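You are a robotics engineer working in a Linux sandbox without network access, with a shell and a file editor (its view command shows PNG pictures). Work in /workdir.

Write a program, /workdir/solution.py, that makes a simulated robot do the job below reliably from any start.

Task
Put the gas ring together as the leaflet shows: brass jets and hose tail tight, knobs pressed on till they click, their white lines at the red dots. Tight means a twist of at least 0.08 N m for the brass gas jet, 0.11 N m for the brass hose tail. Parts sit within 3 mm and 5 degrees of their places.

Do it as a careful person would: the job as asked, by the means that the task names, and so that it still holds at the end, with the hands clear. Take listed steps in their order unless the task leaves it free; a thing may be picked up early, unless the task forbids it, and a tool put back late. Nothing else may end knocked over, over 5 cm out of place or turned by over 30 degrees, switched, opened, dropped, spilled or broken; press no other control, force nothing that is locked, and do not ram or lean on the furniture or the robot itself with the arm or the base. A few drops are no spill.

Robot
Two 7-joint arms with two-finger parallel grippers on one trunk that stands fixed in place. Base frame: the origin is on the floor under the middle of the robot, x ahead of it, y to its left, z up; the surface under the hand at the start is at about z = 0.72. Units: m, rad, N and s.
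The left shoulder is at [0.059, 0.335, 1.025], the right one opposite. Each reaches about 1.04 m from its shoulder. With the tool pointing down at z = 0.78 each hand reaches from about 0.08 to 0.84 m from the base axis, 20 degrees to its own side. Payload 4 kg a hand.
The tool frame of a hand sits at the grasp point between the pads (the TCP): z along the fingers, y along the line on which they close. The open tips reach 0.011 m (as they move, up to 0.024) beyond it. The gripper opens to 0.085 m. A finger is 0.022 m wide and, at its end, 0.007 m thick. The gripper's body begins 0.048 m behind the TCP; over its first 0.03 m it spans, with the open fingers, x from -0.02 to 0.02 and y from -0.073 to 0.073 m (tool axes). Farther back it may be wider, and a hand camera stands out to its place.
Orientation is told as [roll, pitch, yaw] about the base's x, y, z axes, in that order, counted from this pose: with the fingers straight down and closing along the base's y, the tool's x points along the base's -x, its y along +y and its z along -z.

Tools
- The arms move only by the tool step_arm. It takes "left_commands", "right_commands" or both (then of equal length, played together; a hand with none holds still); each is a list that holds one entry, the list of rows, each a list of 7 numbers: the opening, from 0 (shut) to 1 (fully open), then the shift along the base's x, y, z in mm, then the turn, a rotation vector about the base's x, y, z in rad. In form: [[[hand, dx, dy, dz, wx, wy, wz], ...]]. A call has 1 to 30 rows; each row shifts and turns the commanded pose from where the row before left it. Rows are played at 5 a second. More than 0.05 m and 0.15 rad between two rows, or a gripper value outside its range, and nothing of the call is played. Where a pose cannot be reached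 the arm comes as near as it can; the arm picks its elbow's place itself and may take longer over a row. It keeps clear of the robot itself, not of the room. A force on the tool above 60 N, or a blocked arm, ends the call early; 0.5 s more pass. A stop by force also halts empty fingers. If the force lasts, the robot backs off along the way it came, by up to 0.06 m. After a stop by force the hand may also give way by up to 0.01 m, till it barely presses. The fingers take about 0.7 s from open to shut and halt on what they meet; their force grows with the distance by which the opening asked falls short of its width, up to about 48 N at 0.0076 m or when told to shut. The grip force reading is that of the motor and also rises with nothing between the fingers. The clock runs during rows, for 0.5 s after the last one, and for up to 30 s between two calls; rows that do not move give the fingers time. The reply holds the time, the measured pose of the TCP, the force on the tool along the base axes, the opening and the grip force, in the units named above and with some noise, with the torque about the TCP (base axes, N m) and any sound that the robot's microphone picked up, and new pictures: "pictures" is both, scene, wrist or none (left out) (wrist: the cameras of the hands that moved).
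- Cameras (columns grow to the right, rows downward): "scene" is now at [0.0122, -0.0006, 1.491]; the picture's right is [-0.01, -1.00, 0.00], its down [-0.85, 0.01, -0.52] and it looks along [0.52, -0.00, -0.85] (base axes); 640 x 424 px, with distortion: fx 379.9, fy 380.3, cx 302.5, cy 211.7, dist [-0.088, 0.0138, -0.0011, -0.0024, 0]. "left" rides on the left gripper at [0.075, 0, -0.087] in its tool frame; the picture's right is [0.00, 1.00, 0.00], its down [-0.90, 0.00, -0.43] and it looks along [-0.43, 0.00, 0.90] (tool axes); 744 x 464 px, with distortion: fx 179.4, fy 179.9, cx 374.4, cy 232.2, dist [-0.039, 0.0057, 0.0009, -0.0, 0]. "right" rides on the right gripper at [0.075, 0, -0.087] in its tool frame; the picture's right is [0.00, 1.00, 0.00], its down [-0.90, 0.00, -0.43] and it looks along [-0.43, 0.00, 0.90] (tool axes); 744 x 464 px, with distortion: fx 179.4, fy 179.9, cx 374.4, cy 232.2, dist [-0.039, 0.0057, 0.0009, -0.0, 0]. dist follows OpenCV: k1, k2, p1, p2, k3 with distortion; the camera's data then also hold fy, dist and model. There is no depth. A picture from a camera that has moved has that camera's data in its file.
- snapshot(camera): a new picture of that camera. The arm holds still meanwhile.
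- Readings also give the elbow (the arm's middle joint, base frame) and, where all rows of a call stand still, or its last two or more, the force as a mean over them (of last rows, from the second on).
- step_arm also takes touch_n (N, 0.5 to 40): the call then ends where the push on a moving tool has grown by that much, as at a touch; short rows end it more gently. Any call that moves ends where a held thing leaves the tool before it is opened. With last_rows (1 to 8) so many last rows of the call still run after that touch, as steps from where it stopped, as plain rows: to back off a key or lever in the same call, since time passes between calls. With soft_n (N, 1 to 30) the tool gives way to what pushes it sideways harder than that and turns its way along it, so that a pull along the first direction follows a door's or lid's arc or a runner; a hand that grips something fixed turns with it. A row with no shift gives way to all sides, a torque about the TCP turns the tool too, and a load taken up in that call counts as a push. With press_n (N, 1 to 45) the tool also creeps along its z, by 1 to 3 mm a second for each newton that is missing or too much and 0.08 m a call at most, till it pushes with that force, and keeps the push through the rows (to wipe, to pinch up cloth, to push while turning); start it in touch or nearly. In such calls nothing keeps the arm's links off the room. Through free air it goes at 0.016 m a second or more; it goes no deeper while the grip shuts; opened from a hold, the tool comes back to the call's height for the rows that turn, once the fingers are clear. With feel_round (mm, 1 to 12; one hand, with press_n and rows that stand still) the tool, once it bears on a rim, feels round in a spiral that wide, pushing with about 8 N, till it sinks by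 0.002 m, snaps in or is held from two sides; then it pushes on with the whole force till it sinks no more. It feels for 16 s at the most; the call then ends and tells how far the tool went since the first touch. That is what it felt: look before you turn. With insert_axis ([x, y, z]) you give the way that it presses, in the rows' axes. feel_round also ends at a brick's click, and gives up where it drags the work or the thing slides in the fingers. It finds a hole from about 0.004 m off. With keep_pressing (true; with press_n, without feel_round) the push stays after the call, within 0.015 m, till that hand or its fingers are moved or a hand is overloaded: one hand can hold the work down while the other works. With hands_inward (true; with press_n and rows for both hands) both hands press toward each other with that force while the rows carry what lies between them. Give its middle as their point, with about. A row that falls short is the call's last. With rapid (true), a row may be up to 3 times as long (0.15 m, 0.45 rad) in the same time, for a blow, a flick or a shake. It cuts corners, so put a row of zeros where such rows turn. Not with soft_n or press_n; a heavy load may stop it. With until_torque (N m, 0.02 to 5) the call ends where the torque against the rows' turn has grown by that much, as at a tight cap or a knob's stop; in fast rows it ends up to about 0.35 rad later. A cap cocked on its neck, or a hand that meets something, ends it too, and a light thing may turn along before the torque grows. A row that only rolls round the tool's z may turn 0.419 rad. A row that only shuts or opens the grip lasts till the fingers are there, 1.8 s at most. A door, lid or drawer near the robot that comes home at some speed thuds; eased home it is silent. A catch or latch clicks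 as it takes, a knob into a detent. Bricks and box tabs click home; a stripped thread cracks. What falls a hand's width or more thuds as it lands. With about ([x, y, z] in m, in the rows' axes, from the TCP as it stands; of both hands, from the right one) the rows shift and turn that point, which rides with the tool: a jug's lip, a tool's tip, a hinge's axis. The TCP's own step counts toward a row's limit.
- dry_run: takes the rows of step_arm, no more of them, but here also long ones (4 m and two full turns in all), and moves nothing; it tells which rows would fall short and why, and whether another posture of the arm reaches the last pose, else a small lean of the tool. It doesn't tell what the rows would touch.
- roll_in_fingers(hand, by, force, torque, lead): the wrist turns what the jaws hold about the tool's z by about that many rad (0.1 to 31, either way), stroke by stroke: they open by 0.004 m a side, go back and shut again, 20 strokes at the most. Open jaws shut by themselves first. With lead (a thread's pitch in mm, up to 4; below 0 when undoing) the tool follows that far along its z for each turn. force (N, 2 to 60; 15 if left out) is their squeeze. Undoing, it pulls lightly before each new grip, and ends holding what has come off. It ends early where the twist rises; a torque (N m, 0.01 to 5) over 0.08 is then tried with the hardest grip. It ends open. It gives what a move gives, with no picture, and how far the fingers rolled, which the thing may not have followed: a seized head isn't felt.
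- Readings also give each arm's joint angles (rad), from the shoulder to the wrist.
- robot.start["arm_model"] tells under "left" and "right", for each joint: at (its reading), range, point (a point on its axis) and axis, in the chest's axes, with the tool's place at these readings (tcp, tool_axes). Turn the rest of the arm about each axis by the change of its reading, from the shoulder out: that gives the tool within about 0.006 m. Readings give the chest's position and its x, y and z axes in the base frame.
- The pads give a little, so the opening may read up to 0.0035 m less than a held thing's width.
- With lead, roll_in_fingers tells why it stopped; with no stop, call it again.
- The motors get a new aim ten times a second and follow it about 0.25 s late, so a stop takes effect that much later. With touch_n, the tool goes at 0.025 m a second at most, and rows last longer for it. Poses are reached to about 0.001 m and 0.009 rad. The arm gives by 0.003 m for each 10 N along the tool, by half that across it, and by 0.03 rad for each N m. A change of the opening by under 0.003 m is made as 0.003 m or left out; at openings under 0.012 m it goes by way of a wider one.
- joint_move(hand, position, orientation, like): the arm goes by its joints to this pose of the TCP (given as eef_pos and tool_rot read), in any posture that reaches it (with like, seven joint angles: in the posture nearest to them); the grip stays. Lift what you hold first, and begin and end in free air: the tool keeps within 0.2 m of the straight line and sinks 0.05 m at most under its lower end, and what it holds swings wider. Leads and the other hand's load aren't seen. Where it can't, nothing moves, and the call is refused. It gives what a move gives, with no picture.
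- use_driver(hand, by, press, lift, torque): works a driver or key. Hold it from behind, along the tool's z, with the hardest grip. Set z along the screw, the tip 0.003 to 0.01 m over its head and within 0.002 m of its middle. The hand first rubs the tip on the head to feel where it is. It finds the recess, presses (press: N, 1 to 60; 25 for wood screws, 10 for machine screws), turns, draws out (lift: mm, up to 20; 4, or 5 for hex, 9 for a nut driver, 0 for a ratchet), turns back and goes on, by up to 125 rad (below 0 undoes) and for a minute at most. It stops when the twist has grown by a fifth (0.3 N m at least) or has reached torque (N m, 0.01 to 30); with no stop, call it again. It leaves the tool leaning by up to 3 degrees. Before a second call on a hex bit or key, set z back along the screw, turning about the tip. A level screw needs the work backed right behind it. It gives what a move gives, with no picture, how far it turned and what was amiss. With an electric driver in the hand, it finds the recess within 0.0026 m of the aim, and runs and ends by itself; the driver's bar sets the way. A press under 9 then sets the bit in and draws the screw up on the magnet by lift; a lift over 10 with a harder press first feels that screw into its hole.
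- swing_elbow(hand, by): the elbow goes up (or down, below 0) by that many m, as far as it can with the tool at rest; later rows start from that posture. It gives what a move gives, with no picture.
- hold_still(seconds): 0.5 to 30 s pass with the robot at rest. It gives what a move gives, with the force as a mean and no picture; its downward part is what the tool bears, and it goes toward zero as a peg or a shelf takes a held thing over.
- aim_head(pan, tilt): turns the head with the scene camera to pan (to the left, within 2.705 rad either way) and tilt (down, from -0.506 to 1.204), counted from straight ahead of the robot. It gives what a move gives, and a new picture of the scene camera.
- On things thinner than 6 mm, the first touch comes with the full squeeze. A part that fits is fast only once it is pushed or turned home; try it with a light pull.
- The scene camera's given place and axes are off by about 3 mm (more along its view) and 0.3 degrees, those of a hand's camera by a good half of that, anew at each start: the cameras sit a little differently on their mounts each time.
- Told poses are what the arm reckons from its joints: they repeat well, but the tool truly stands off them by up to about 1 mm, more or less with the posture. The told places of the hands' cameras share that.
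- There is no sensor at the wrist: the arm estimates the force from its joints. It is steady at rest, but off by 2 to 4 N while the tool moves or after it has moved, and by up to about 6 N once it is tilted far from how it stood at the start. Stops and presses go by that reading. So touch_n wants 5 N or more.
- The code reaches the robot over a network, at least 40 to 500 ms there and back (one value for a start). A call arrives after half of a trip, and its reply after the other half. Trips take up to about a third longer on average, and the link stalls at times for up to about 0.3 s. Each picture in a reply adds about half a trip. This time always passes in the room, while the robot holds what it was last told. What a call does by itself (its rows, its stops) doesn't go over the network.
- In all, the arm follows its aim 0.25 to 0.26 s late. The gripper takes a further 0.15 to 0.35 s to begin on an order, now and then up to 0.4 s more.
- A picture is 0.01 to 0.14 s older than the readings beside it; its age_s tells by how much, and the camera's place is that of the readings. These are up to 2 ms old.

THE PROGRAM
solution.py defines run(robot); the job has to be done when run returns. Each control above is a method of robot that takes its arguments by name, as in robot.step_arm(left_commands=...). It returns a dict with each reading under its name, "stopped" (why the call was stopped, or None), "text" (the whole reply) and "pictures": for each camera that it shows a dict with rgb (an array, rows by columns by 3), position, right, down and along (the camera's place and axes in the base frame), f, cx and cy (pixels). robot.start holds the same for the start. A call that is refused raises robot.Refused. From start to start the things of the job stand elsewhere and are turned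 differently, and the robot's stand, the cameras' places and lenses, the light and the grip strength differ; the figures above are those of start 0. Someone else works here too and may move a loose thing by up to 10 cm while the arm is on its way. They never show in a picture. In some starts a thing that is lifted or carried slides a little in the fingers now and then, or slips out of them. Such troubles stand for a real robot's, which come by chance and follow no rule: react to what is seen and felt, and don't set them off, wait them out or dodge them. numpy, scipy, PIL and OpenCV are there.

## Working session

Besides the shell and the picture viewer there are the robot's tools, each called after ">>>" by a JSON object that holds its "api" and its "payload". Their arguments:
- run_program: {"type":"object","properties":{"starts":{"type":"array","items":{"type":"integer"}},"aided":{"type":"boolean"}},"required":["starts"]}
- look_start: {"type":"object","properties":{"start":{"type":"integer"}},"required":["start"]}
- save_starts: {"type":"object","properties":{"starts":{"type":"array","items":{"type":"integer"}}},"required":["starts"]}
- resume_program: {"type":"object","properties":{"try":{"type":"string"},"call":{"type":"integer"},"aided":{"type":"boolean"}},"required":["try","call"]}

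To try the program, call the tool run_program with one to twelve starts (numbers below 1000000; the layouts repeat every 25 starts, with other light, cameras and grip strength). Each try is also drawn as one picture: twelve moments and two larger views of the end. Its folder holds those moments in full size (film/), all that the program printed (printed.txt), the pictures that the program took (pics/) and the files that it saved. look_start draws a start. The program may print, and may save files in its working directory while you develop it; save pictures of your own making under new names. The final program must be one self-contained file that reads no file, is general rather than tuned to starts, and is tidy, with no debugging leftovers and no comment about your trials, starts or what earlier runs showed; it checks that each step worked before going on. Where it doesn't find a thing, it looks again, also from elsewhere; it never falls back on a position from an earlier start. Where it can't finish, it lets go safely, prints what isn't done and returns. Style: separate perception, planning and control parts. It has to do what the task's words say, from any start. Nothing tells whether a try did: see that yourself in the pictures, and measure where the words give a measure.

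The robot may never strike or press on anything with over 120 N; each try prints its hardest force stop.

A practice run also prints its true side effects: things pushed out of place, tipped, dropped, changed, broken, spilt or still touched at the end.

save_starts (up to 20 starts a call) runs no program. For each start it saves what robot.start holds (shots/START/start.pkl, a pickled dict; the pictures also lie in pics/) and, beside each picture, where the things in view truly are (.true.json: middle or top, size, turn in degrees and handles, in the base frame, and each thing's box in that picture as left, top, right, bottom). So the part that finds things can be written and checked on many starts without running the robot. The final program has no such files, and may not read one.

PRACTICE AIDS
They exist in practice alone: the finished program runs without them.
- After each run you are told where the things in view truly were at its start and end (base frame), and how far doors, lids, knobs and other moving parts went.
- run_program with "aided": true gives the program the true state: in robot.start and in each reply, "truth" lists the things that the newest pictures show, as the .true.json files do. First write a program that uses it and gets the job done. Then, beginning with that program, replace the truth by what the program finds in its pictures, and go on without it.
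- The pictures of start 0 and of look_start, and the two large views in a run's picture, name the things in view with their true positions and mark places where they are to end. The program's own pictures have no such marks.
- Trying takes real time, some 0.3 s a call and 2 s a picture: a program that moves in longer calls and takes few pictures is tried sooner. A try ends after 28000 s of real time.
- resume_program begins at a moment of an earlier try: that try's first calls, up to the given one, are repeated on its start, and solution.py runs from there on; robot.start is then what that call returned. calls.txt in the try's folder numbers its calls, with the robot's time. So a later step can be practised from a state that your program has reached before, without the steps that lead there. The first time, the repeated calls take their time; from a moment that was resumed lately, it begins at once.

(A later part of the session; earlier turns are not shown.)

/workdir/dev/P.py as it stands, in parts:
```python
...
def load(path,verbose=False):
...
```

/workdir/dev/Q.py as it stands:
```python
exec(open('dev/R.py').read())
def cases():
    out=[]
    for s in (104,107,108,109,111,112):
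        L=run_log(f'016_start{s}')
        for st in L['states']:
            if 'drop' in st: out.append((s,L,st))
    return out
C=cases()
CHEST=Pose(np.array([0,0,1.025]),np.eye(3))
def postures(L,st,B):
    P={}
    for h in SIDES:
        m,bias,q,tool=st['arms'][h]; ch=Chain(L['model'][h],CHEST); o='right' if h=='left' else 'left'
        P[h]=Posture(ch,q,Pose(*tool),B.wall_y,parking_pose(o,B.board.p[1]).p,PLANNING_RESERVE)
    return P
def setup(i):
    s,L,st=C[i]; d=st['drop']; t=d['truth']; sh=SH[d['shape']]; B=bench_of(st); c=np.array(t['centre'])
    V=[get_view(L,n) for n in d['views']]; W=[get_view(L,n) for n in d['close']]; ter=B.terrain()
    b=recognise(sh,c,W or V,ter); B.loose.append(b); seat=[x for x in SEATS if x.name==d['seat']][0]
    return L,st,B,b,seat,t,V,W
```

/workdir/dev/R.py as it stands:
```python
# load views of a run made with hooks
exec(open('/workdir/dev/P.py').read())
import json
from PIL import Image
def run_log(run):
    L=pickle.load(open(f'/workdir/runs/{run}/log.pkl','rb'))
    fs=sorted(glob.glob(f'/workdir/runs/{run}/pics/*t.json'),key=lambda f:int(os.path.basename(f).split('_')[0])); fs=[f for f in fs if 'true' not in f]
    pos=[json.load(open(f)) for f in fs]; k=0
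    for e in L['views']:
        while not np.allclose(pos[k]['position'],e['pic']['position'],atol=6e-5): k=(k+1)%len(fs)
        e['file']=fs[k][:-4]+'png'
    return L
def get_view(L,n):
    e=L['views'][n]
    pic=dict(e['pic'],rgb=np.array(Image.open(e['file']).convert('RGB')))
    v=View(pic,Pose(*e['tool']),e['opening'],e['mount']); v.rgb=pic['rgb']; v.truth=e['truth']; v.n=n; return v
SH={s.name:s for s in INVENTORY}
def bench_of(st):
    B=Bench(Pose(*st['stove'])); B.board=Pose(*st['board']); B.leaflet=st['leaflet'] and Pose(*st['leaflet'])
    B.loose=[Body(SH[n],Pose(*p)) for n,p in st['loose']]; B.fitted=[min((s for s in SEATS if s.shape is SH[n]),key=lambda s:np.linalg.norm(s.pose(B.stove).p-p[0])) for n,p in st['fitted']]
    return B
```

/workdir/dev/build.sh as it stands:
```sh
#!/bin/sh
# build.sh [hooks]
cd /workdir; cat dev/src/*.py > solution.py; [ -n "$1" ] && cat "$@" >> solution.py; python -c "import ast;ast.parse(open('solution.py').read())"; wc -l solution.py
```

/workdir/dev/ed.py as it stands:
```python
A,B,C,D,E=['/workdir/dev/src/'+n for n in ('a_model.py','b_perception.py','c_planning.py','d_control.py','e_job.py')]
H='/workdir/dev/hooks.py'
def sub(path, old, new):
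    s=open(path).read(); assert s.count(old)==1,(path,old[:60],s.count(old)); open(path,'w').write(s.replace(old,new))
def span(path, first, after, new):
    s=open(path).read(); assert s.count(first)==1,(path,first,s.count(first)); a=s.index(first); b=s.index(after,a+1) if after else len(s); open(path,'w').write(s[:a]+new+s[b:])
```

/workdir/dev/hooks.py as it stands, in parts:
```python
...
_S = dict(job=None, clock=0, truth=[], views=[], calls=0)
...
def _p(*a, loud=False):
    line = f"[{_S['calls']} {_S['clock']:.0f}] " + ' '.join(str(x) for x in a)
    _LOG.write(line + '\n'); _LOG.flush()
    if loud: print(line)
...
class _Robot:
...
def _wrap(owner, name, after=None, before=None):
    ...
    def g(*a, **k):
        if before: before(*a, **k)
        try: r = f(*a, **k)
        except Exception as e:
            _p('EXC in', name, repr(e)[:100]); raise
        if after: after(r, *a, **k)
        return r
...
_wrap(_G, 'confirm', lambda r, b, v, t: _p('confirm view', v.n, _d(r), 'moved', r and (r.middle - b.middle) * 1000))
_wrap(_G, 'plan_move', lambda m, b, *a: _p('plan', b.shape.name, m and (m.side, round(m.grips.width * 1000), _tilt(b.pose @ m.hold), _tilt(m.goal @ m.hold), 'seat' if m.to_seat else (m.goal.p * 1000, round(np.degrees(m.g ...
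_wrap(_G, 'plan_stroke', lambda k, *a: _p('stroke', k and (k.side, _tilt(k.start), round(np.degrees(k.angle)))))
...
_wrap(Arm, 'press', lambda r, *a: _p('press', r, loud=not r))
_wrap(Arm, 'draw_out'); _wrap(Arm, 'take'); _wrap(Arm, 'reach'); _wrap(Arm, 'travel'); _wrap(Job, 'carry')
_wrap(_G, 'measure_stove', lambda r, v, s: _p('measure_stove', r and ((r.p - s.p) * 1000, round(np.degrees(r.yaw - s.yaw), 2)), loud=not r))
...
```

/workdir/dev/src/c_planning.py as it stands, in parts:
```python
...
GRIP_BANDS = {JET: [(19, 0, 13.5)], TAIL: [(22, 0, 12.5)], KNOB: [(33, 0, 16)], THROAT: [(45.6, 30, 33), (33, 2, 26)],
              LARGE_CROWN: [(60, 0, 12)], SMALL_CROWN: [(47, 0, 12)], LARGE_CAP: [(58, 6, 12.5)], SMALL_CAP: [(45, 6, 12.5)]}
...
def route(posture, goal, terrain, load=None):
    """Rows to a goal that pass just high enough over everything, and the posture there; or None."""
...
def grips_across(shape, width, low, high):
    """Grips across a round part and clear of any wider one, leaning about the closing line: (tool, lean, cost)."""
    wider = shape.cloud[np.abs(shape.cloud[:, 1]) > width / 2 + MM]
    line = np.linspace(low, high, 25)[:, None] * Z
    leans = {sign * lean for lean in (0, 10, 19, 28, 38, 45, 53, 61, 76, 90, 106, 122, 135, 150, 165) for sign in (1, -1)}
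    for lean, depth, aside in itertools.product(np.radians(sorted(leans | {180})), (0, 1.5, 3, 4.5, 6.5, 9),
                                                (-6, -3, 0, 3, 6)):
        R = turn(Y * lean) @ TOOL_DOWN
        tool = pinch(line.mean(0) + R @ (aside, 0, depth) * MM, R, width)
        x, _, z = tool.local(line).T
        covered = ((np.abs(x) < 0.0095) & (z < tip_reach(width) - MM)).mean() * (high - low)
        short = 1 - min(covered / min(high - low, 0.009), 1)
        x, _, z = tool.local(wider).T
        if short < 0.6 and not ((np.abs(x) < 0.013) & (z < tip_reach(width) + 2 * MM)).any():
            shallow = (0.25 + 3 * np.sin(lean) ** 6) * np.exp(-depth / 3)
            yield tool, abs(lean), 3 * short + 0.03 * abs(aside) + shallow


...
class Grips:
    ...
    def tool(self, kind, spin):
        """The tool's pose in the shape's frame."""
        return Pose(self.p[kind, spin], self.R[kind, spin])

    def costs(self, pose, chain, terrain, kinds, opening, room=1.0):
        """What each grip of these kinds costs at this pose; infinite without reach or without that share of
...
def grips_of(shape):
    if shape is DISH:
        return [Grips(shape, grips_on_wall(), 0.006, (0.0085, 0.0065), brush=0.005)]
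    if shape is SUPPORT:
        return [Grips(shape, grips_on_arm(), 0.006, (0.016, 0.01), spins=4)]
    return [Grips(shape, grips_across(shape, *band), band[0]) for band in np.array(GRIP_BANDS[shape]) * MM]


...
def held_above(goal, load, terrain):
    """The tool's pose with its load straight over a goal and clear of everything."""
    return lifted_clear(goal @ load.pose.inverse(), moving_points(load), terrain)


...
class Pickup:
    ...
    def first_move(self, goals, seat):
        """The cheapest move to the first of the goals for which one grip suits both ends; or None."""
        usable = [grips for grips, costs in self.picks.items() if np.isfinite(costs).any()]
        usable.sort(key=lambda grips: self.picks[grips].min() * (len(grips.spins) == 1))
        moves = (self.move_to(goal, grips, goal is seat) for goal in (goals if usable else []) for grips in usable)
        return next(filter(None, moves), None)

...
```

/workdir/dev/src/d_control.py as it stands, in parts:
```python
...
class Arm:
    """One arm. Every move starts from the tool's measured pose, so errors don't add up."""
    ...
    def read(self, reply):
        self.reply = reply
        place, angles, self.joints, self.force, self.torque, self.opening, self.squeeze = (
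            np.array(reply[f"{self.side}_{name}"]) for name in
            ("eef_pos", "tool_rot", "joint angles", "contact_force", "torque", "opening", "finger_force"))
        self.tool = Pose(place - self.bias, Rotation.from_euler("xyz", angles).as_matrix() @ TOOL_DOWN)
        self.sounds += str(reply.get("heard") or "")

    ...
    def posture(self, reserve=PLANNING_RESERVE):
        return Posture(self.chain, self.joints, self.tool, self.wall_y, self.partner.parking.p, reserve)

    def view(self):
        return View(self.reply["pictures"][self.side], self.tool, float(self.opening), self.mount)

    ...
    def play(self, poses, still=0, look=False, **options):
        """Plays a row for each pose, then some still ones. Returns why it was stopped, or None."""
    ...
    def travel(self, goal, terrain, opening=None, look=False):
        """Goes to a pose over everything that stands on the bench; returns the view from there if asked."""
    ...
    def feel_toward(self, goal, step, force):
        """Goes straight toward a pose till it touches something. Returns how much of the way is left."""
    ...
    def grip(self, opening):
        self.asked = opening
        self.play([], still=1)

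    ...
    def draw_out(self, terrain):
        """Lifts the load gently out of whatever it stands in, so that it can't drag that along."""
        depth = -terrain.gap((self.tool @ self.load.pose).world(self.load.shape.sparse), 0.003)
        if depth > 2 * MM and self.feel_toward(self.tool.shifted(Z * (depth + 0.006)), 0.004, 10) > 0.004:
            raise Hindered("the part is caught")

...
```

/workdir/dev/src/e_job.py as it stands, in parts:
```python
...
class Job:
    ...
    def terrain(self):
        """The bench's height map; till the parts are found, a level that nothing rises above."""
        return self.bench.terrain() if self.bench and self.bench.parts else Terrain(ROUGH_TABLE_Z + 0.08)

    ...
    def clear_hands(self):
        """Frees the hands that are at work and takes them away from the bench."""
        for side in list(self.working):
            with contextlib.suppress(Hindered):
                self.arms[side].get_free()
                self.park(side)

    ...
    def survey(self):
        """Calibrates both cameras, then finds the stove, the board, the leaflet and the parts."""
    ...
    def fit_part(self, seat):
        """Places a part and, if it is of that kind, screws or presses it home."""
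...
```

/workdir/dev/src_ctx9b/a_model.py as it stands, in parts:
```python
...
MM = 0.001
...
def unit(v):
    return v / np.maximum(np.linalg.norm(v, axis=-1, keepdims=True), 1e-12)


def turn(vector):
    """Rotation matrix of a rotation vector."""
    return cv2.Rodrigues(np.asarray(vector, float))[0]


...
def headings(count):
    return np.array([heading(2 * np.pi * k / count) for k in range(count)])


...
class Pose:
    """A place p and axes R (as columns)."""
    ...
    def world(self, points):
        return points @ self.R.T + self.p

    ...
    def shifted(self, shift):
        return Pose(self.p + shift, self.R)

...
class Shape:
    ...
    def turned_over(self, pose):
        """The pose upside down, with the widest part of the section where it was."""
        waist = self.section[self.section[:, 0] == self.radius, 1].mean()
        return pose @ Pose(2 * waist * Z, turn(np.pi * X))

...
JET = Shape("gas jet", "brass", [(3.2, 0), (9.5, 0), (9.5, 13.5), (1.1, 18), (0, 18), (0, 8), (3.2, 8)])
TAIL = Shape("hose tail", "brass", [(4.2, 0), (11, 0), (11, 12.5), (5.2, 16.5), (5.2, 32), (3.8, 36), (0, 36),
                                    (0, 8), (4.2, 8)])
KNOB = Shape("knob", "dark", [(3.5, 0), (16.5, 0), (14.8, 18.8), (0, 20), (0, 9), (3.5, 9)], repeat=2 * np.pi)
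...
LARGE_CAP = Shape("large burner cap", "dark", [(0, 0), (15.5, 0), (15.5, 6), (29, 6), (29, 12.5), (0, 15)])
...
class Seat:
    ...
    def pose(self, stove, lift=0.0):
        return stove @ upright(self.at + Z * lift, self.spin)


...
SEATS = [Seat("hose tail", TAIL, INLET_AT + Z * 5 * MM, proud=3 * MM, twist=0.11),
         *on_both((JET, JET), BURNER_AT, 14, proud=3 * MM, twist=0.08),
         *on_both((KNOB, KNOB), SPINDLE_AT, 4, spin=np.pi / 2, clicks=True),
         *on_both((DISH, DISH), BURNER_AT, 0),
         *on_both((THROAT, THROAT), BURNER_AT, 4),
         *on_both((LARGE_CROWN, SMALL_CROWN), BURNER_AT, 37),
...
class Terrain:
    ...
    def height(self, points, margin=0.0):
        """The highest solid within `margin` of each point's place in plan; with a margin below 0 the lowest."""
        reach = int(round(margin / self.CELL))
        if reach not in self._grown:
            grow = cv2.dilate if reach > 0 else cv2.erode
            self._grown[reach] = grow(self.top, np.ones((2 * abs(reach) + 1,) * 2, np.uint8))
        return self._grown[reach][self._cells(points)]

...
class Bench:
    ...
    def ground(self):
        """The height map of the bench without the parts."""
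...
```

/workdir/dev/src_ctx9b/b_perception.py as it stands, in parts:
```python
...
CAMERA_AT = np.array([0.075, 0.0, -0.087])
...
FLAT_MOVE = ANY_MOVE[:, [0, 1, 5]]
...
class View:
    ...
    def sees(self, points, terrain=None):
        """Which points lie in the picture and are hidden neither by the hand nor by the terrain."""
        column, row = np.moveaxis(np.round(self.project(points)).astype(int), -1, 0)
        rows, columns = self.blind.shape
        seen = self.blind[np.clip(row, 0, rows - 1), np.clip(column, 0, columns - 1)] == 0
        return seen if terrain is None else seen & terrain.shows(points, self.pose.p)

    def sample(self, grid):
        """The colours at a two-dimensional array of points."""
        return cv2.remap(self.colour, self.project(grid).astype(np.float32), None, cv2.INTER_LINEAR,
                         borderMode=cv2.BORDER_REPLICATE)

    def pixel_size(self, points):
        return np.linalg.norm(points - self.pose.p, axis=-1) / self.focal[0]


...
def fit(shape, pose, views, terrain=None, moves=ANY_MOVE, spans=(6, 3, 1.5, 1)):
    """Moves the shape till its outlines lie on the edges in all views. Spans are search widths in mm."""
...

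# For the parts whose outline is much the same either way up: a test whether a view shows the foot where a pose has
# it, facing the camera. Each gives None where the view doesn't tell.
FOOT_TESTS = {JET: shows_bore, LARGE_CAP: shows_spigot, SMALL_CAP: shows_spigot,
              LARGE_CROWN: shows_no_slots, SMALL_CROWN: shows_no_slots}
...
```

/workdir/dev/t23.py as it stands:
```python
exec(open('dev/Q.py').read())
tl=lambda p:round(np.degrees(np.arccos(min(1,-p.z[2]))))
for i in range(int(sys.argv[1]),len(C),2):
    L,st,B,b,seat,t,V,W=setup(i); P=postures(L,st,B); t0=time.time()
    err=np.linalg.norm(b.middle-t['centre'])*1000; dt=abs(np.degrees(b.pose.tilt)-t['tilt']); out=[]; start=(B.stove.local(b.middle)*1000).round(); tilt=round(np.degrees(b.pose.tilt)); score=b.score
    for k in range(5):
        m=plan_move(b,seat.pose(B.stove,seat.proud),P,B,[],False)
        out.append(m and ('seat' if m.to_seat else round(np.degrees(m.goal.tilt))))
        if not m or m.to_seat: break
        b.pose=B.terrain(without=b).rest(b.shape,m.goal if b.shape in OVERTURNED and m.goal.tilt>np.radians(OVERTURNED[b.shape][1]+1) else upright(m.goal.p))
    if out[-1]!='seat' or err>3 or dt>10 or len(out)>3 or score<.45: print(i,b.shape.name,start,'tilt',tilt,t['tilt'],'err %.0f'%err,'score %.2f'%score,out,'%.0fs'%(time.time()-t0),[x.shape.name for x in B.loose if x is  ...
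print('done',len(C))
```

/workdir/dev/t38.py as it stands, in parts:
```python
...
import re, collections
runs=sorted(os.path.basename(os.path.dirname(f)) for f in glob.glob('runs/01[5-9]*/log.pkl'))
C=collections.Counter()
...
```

```bash
cd /workdir; cat > /tmp/e.py <<'EOF'
exec(open('/workdir/dev/ed.py').read())
sub(C,'''        usable = [grips for grips, costs in self.picks.items() if np.isfinite(costs).any()]
        usable.sort(key=lambda grips: self.picks[grips].min() * (len(grips.spins) == 1))
''','''        least = {grips: costs.min() for grips, costs in self.picks.items() if np.isfinite(costs).any()}
        usable = sorted(least, key=least.get)
''')
sub(C,'3 * short + 0.03 * abs(aside) + shallow','3 * short + 0.03 * abs(aside) + shallow + 6 * (len(wider) > 0)')
sub(C,'''    """Grips across a round part and clear of any wider one, leaning about the closing line: (tool, lean, cost)."""''',
'''    """Grips across a round part, leaning about the closing line: (tool, lean, cost). Those beside a wider part
    keep clear of it, and cost more."""''')
sub(H,"m and (m.side, round(m.grips.width * 1000),","m and (m.side, 'ROUGH' * (len(m.grips.spins) == 1), round(m.grips.width * 1000),")
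sub(H,"_wrap(Arm, 'draw_out');","_wrap(Arm, 'clamp', lambda r, a, g: len(g.spins) == 1 and _p('rough clamp', r, a.opening, a.squeeze, a.force))\n_wrap(Arm, 'draw_out');")
EOF
python /tmp/e.py; python - <<'EOF'
exec(open('/workdir/dev/P.py').read())
for s in GRIP_BANDS: print(s.name,[round(float(g.own_costs.min()),2) for g in grips_of(s)])
EOF
cat > dev/drops3.py <<'EOF'


# ======================= practice: let parts fall beside the stove's walls =======================
_RNG = np.random.default_rng()
_DROP = dict(count=0, just=False)
_deliver0 = Arm.deliver
def _deliver(a, goal, terrain, into_seat=False):
    shape, bench = a.load.shape, _S['job'].bench
    if _DROP['just']:
        _DROP['just'] = False; return False
    if _DROP['count'] >= (2 if shape in (TAIL, JET) else 1) or len(a.grips.spins) == 1: return _deliver0(a, goal, terrain, into_seat)
    _DROP['count'] += 1
    try:
        a.draw_out(terrain)
        for _ in range(30):
            x = -(0.102 + shape.radius + _RNG.uniform(-0.004, 0.003)) if _RNG.random() < 0.8 else 0.102 + shape.radius + _RNG.uniform(0, 0.02)
            place = bench.stove.world(np.array([x, _RNG.uniform(-0.15, 0.15), 0]))
            if terrain.height(place + np.sign(x) * 0.02 * X, 0.015) > bench.board.p[2] + 0.002: continue
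            held = a.tool @ a.load.pose; R = turn(Z * _RNG.uniform(-0.8, 0.8)) @ (held.R if x < 0 else goal.R)
            over = held_above(Pose(place - R @ shape.middle, R), a.load, terrain)
            if route(a.posture(), over, terrain, a.load): break
        a.travel(over, terrain)
        a.feel_toward(a.tool.shifted(-Z * 0.014), 0.005, 8)
    except Hindered: pass
    a.grip(min(0.085, float(a.opening) + 0.02)); a.play([], still=2)
    _p('DROP', shape.name, 'at', (a.tool @ a.load.pose).p * 1000)
    _DROP['just'] = True
    return False
Arm.deliver = _deliver
Job.tighten = lambda j, b, s: True
MAX_STEPS = 14
_SEATS = SEATS[:5] + SEATS[7:9]
def _work(j):
    j.survey()
    for seat in _SEATS:
        _DROP['count'] = 0
        try: j.fit_part(seat)
        except (Unfinished, Hindered) as e:
            _p('GAVE UP', repr(e), loud=True); j.clear_hands()
Job.work = _work
EOF
dev/build.sh dev/hooks.py dev/drops3.py; (python dev/t23.py 0 2>&1 | head -12 > /tmp/a0.txt &  python dev/t23.py 1 2>&1 | head -6 > /tmp/a1.txt; wait) ; cat /tmp/a0.txt /tmp/a1.txt | cut -c1-150
```

```text
gas jet [0.01]
hose tail [0.01]
knob [0.01]
burner throat [0.01, 6.01]
large flame crown [0.01]
small flame crown [0.01]
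large burner cap [0.01]
small burner cap [0.01]
2114 solution.py
32 knob [-75. -49.  10.] tilt 172 0 err 4 score 0.46 [92, 0, 'seat'] 2s []
38 large burner cap [-47. 142.   7.] tilt 0 0 err 1 score 0.42 ['seat'] 0s []
40 large burner cap [-47. 142.   7.] tilt 0 0 err 1 score 0.42 ['seat'] 0s []
42 large burner cap [-47. 142.   7.] tilt 0 0 err 1 score 0.44 ['seat'] 0s []
138 knob [-124.  127.  -24.] tilt 81 0 err 16 score 0.15 [81, 'seat'] 0s ['gas jet']
140 knob [-128.  130.  -32.] tilt 0 0 err 10 score 0.11 ['seat'] 0s ['large burner cap', 'gas jet']
142 knob [-125.  126.  -23.] tilt 77 0 err 16 score 0.13 [77, 'seat'] 0s ['gas jet']
144 knob [-122.  133.   10.] tilt 0 0 err 45 score 0.14 ['seat'] 0s ['large burner cap', 'gas jet', 'knob']
146 knob [-125.  131.   14.] tilt 107 0 err 48 score 0.22 [0, 'seat'] 1s ['gas jet']
148 knob [-128.  130.   12.] tilt 124 0 err 45 score 0.16 [92, 0, 'seat'] 2s ['gas jet']
150 drip ring [-154.  348.   -7.] tilt 61 0 err 29 score 0.22 ['seat'] 0s ['large burner cap']
152 drip ring [-154.  346.   -7.] tilt 61 0 err 29 score 0.23 ['seat'] 0s ['large burner cap']
37 large burner cap [-47. 142.   7.] tilt 0 0 err 0 score 0.45 ['seat'] 0s []
39 large burner cap [-47. 142.   7.] tilt 0 0 err 1 score 0.42 ['seat'] 0s []
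41 large burner cap [-47. 142.   7.] tilt 0 0 err 1 score 0.42 ['seat'] 0s []
103 small burner cap [ 25. -98.  51.] tilt 7 0 err 1 score 0.37 ['seat'] 0s []
127 pan support [  42. -192.   29.] tilt 39 39 err 1 score 0.41 ['seat'] 0s []
139 knob [-124.  132.  -25.] tilt 71 0 err 16 score 0.15 [71, 'seat'] 0s ['gas jet']
```

```bash
cd /workdir; cat > dev/t43.py <<'EOF'
exec(open('dev/R.py').read())
runs=sorted(os.path.basename(os.path.dirname(f)) for f in glob.glob('runs/01[3-9]*/log.pkl')+glob.glob('runs/02*/log.pkl'))
out=[]
def line(shape,pose,view,terrain):
    grid=pose.world(headings(72)[:,None]*np.linspace(5,12,8)[:,None]*MM)
    if not view.sees(grid,terrain).all(): return None
    b=np.log(view.sample(grid).mean(2))
    ridge=b-np.maximum(np.roll(b,8,0),np.roll(b,-8,0))
    return np.median(ridge,1).max()
for run in runs[int(sys.argv[1])::2]:
    if run=='016_start112': continue
    L=run_log(run)
    if not L['states']: continue
    ter=bench_of(L['states'][0]).ground()
    for n,e in enumerate(L['views']):
        if n<14: continue
        p=Pose(*e['tool']).world(CAMERA_AT); v=None
        for t in e['truth']:
            if 'size' not in t or 'knob' not in t['name'] or 3<t['tilt']<177: continue
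            if np.linalg.norm(p-t['centre'])>.3 or unit(p-t['centre'])[2]<.6: continue
            if t['tilt']<90 and n>34 and n%5: continue
            v=v or get_view(L,n); R=np.eye(3) if t['tilt']<90 else turn(np.pi*X)
            b=fit(KNOB,Pose(np.array(t['centre'])-R@KNOB.middle,R),[v],ter,FLAT_MOVE,spans=(3,1.5,1))
            if b.score<.3: continue
            foot=b.pose if t['tilt']>90 else b.pose@Pose(Z*KNOB.height,turn(np.pi*X))
            a=line(KNOB,foot,v,ter)
            if a is not None: out.append(('knob',t['tilt']<90,v.pixel_size(b.pose.p)/MM,a,0,run,n))
pickle.dump(out,open(f'dev/v/amp{sys.argv[1]}.pkl','wb'))
EOF
(python dev/t43.py 0 & python dev/t43.py 1; wait); cat > /tmp/v.py <<'EOF'
import pickle,numpy as np
O=sum((pickle.load(open(f'/workdir/dev/v/amp{k}.pkl','rb')) for k in (0,1)),[])
for up in (True,False):
    for lo,hi in ((0,.9),(.9,1.1),(1.1,1.3),(1.3,1.5),(1.5,2)):
        a=np.array([o[3] for o in O if o[1]==up and lo<=o[2]<hi])
        if len(a): print('up' if up else 'DOWN',lo,hi,len(a),np.percentile(a,(0,2,25,50,95,100)).round(3))
print(sorted({(o[5]) for o in O if not o[1]}))
EOF
python /tmp/v.py
```

```text
up 0 0.9 54 [0.84  0.94  1.09  1.16  1.296 1.489]
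up 0.9 1.1 216 [0.205 0.491 0.974 1.084 1.262 1.398]
up 1.1 1.3 273 [0.195 0.343 0.817 0.998 1.257 1.449]
up 1.3 1.5 464 [0.029 0.271 0.66  0.977 1.231 1.309]
up 1.5 2 246 [0.016 0.185 0.542 0.902 1.159 1.306]
DOWN 0 0.9 12 [0.009 0.009 0.014 0.023 0.042 0.043]
DOWN 0.9 1.1 8 [0.004 0.004 0.013 0.018 0.053 0.053]
DOWN 1.1 1.3 6 [0.007 0.008 0.012 0.022 0.032 0.033]
DOWN 1.3 1.5 1 [0.039 0.039 0.039 0.039 0.039 0.039]
['016_start108', '018_start115']
```

```bash
cd /workdir; cat > /tmp/e.py <<'EOF'
exec(open('/workdir/dev/ed.py').read())
sub(A,'waist = self.section[self.section[:, 0] == self.radius, 1].mean()','waist = self.section[self.section[:, 0] > 0.85 * self.radius, 1].mean()')
sub(B,'''# For the parts whose outline is much''','''def shows_no_line(shape, pose, view, terrain):
    """A knob has a white line on its top, and none at its foot."""
    grid = pose.world(headings(72)[:, None] * np.linspace(5, 12, 8)[:, None] * MM)
    if not view.sees(grid, terrain).all() or view.pixel_size(pose.p) > 1.3 * MM:
        return None
    brightness = np.log(view.sample(grid).mean(2))
    ridge = brightness - np.maximum(np.roll(brightness, 8, 0), np.roll(brightness, -8, 0))
    return np.median(ridge, 1).max() < 0.12


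# For the parts whose outline is much''')
sub(B,'FOOT_TESTS = {JET: shows_bore, LARGE_CAP','FOOT_TESTS = {JET: shows_bore, KNOB: shows_no_line, LARGE_CAP')
EOF
python /tmp/e.py; sed -i "s#glob.glob('runs/01\[5-9\]\*/log.pkl'))#glob.glob('runs/01[5-9]*/log.pkl')+glob.glob('runs/02*/log.pkl'))#" dev/t38.py; (python dev/t38.py 0 > /tmp/a0.txt 2>&1 &  python dev/t38.py 1 > /tmp/a1.txt 2>&1; wait); cat /tmp/a0.txt /tmp/a1.txt | cut -c1-150 | grep -v "True, False) "; grep -h knob /tmp/a0.txt /tmp/a1.txt | tail -5; dev/build.sh dev/hooks.py dev/drops3.py
```

```text
016_start112 243 [140, 138, 139, 137, 134, 135] knob 0 [556. 274. 740.] False True
016_start112 255 [152, 150, 151, 149, 146, 147] knob 0 [556. 274. 740.] False True
('knob', False, False, True) 2
('knob', True, True, False) 3
016_start112 243 [140, 138, 139, 137, 134, 135] knob 0 [556. 274. 740.] False True
016_start112 255 [152, 150, 151, 149, 146, 147] knob 0 [556. 274. 740.] False True
('knob', False, False, True) 2
('knob', False, True, False) 40
2124 solution.py
```

```bash
cd /workdir && ls && wc -l solution.py dev/src/* && cat dev/build.sh && cat dev/drops3.py && cat dev/hooks.py
```

```text
dev
pics
runs
shots
solution.py
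start0
  2124 solution.py
   437 dev/src/a_model.py
   510 dev/src/b_perception.py
   456 dev/src/c_planning.py
   233 dev/src/d_control.py
   347 dev/src/e_job.py
  4107 total
#!/bin/sh
# build.sh [hooks]
cd /workdir; cat dev/src/*.py > solution.py; [ -n "$1" ] && cat "$@" >> solution.py; python -c "import ast;ast.parse(open('solution.py').read())"; wc -l solution.py


# ======================= practice: let parts fall beside the stove's walls =======================
_RNG = np.random.default_rng()
_DROP = dict(count=0, just=False)
_deliver0 = Arm.deliver
def _deliver(a, goal, terrain, into_seat=False):
    shape, bench = a.load.shape, _S['job'].bench
    if _DROP['just']:
        _DROP['just'] = False; return False
    if _DROP['count'] >= (2 if shape in (TAIL, JET) else 1) or len(a.grips.spins) == 1: return _deliver0(a, goal, terrain, into_seat)
    _DROP['count'] += 1
    try:
        a.draw_out(terrain)
        for _ in range(30):
            x = -(0.102 + shape.radius + _RNG.uniform(-0.004, 0.003)) if _RNG.random() < 0.8 else 0.102 + shape.radius + _RNG.uniform(0, 0.02)
            place = bench.stove.world(np.array([x, _RNG.uniform(-0.15, 0.15), 0]))
            if terrain.height(place + np.sign(x) * 0.02 * X, 0.015) > bench.board.p[2] + 0.002: continue
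            held = a.tool @ a.load.pose; R = turn(Z * _RNG.uniform(-0.8, 0.8)) @ (held.R if x < 0 else goal.R)
            over = held_above(Pose(place - R @ shape.middle, R), a.load, terrain)
            if route(a.posture(), over, terrain, a.load): break
        a.travel(over, terrain)
        a.feel_toward(a.tool.shifted(-Z * 0.014), 0.005, 8)
    except Hindered: pass
    a.grip(min(0.085, float(a.opening) + 0.02)); a.play([], still=2)
    _p('DROP', shape.name, 'at', (a.tool @ a.load.pose).p * 1000)
    _DROP['just'] = True
    return False
Arm.deliver = _deliver
Job.tighten = lambda j, b, s: True
MAX_STEPS = 14
_SEATS = SEATS[:5] + SEATS[7:9]
def _work(j):
    j.survey()
    for seat in _SEATS:
        _DROP['count'] = 0
        try: j.fit_part(seat)
        except (Unfinished, Hindered) as e:
            _p('GAVE UP', repr(e), loud=True); j.clear_hands()
Job.work = _work


# ======================= development hooks =======================
import pickle as _pk, time as _tm, traceback as _tb, os as _os
np.set_printoptions(precision=1, suppress=True, linewidth=220)
_S = dict(job=None, clock=0, truth=[], views=[], calls=0)
_LOG = open('log.txt', 'w')
def _p(*a, loud=False):
    line = f"[{_S['calls']} {_S['clock']:.0f}] " + ' '.join(str(x) for x in a)
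    _LOG.write(line + '\n'); _LOG.flush()
    if loud: print(line)
_PLAIN = ('clock', 'left_', 'right_', 'chest', 'head pan', 'left joints allow', 'right joints allow', 'stops so')
class _Robot:
    def __init__(s, r): s._r = r; s.start = r.start; s.Refused = r.Refused
    def __getattr__(s, n):
        f = getattr(s._r, n)
        def call(**kw):
            d = f(**kw); _S['calls'] += 1; _S['clock'] = d.get('clock', _S['clock'])
            if d.get('truth') and d.get('pictures'): _S['truth'] = d['truth']
            h = kw.get('hand') or ('left' if 'left_commands' in kw else 'right')
            ex = [l[:200] for l in d['text'].split('\n') if l and not l.startswith(_PLAIN)]
            o = {k: (len(v[0]) if k.endswith('commands') else v) for k, v in kw.items()}
            if d.get('heard'): _p('HEARD', d['heard'])
            if d['stopped'] and 'force on the tool' not in d['stopped']: _p('STOP', d['stopped'][:110])
            if h + '_eef_pos' in d:
                _p('   ', n, o, np.array(d[h + '_eef_pos']) * 1000, d[h + '_tool_rot'], 'F', d[h + '_contact_force'], 'T', d[h + '_torque'], 'o', d[h + '_opening'], d[h + '_finger_force'], 'q', d[h + '_joint angles'], '!' + str(d['stopped']) if d['stopped'] else '', ex or '')
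            return d
        return call
def _true(body):
    l = [t for t in _S['truth'] if body.shape.name in t['name'] and 'size' in t]
    if not l: return ''
    t = min(l, key=lambda t: np.linalg.norm(body.middle - t['centre']))
    s = f"TRUE err {(body.middle - t['centre']) * 1000} tilt {t['tilt']} yaw {t['yaw']} z {t['foot_top_z']}"
    if body.shape.repeat: s += ' spinerr %.0f' % np.degrees(wrap(body.pose.yaw - np.radians(t['yaw'] + (180 if body.shape is KNOB else 45)), body.shape.repeat))
    return s
def _d(b): return 'None' if b is None else f"{b.shape.name} {b.middle * 1000} tilt {np.degrees(b.pose.tilt):.0f} yaw {np.degrees(b.pose.yaw):.0f} score {b.score:.2f} {_true(b)}"
def _wrap(owner, name, after=None, before=None):
    f = owner[name] if isinstance(owner, dict) else getattr(owner, name)
    def g(*a, **k):
        if before: before(*a, **k)
        try: r = f(*a, **k)
        except Exception as e:
            _p('EXC in', name, repr(e)[:100]); raise
        if after: after(r, *a, **k)
        return r
    if isinstance(owner, dict): owner[name] = g
    else: setattr(owner, name, g)
_G = globals()
def _tilt(t): return round(float(np.degrees(np.arccos(np.clip(-t.z[2], -1, 1)))))
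def _keep(v, arm):
    v.n = len(_S['views'])
    _S['views'].append(dict(call=_S['calls'], side=arm.side, pic={k: x for k, x in arm.reply['pictures'][arm.side].items() if k != 'rgb'}, tool=(arm.tool.p, arm.tool.R), opening=float(arm.opening), mount=arm.mount, truth=_S['truth']))
_wrap(Arm, 'view', _keep)
def _vs(b): return [v.n for v in b.views]
_wrap(_G, 'calibrate', lambda r, *a: _p('calibrate', r and (r[0] * 1000, r[1].p * 1000, round(np.degrees(r[1].yaw), 2))))
_wrap(_G, 'find_parts', lambda r, sh, *a: (_p('find_parts', len(r), 'of', len(sh), loud=len(r) != len(sh) > 3), [_p('  ', _d(b)[:90]) for b in r]))
_wrap(_G, 'confirm', lambda r, b, v, t: _p('confirm view', v.n, _d(r), 'moved', r and (r.middle - b.middle) * 1000))
_wrap(_G, 'plan_move', lambda m, b, *a: _p('plan', b.shape.name, m and (m.side, 'ROUGH' * (len(m.grips.spins) == 1), round(m.grips.width * 1000), _tilt(b.pose @ m.hold), _tilt(m.goal @ m.hold), 'seat' if m.to_seat else (m.goal.p * 1000, round(np.degrees(m.goal.tilt))))))
_wrap(_G, 'plan_stroke', lambda k, *a: _p('stroke', k and (k.side, _tilt(k.start), round(np.degrees(k.angle)))))
_wrap(Job, 'inspect', lambda r, j, b, *a: _p('inspect', r, _vs(b), _d(b)))
_wrap(Job, 'sits_on', lambda r, j, b, s: r and _p('sits_on', s.name, r, (s.pose(j.bench.stove).inverse() @ b.pose).p * 1000))
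_wrap(Arm, 'deliver', lambda r, a, g, *k: _p('deliver', r, 'off', ((a.tool @ a.load.pose).p - g.p) * 1000, 'o', a.opening))
_TW = []
_wrap(Arm, 'twist_round', lambda r, *a: _TW.append(r))
def _probed(r, *a):
    _p('probe %.2f' % r, np.round(100 * (np.array(_TW) - _TW[-1])).astype(int)); _TW.clear()
_wrap(Arm, 'resistance', _probed)
_wrap(Arm, 'screw', lambda r, *a: _p('screw', r, loud=not r))
_wrap(Arm, 'press', lambda r, *a: _p('press', r, loud=not r))
_wrap(Arm, 'clamp', lambda r, a, g: len(g.spins) == 1 and _p('rough clamp', r, a.opening, a.squeeze, a.force))
_wrap(Arm, 'draw_out'); _wrap(Arm, 'take'); _wrap(Arm, 'reach'); _wrap(Arm, 'travel'); _wrap(Job, 'carry')
_wrap(_G, 'measure_stove', lambda r, v, s: _p('measure_stove', r and ((r.p - s.p) * 1000, round(np.degrees(r.yaw - s.yaw), 2)), loud=not r))
_wrap(_G, 'dots_in_place', lambda r, v, s, t: _p('dots', r, [[d if d is None else ((d - p) * 1000)[:2] for d in ds] for ds, p in zip(dots_in(v, s, t), s.world(RED_DOTS))], loud=not r))
_wrap(Bench, 'move_stove', lambda r, b, s: _p('STOVE now', s.p * 1000, np.degrees(s.yaw)))
_wrap(Job, 'sweep', None, lambda j, y: _p('SWEEP', loud=_S['calls'] > 60))
_wrap(Job, 'recheck', lambda r, j: _p('recheck done'), lambda j: _p('RECHECK', [s.name for s in j.bench.exposed]))
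_wrap(Job, 'take_stock', None, lambda j, v: _p('take_stock'))
def _pose(p): return p and (p.p, p.R)
def _state(j):
    b = j.bench
    return dict(stove=_pose(b.stove), board=_pose(b.board), leaflet=_pose(b.leaflet), loose=[(x.shape.name, _pose(x.pose)) for x in b.loose], fitted=[(x.shape.name, _pose(x.pose(b.stove))) for x in b.fitted],
                arms={h: (a.mount, a.bias, a.joints, _pose(a.tool)) for h, a in j.arms.items()}, to_do=j.undone(), working=set(j.working), call=_S['calls'])
_STATES = []
def _step(j, s):
    _p('=====', s.name); _STATES.append(_state(j))
_wrap(Job, 'fit_part', None, _step)
def _searching(j, s, b):
    _p('SEARCH', s.name, b and b.middle * 1000)
    st = _state(j); st['loose'] = [(x.shape.name, _pose(x.pose)) for x in j.bench.loose if x is not b]
    _STATES.append(dict(st, search=dict(seat=s.name, last=b and _pose(b.pose), first_view=len(_S['views']))))
_wrap(Job, 'search', lambda r, j, s, b: _p('FOUND', _d(r)), _searching)
def _planning(b, seat, P, bench, earlier, aside):
    _S['plan'] = dict(_state(_S['job']), plan=dict(index=bench.loose.index(b), seat=_pose(seat)))
_wrap(_G, 'plan_move', lambda m, *a: m or _STATES.append(_S['plan']), _planning)
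_wrap(Job, '__init__', lambda r, j, *a: _S.update(job=j))
_run = run
def run(robot):
    try: _run(_Robot(robot))
    except Exception: _p(_tb.format_exc(), loud=True)
    _p('end; cpu %.0f' % _tm.process_time(), 'rss', __import__('resource').getrusage(0).ru_maxrss // 1000, loud=True)
    _pk.dump(dict(views=_S['views'], states=_STATES, model=robot.start.get('arm_model')), open('log.pkl', 'wb'))
```

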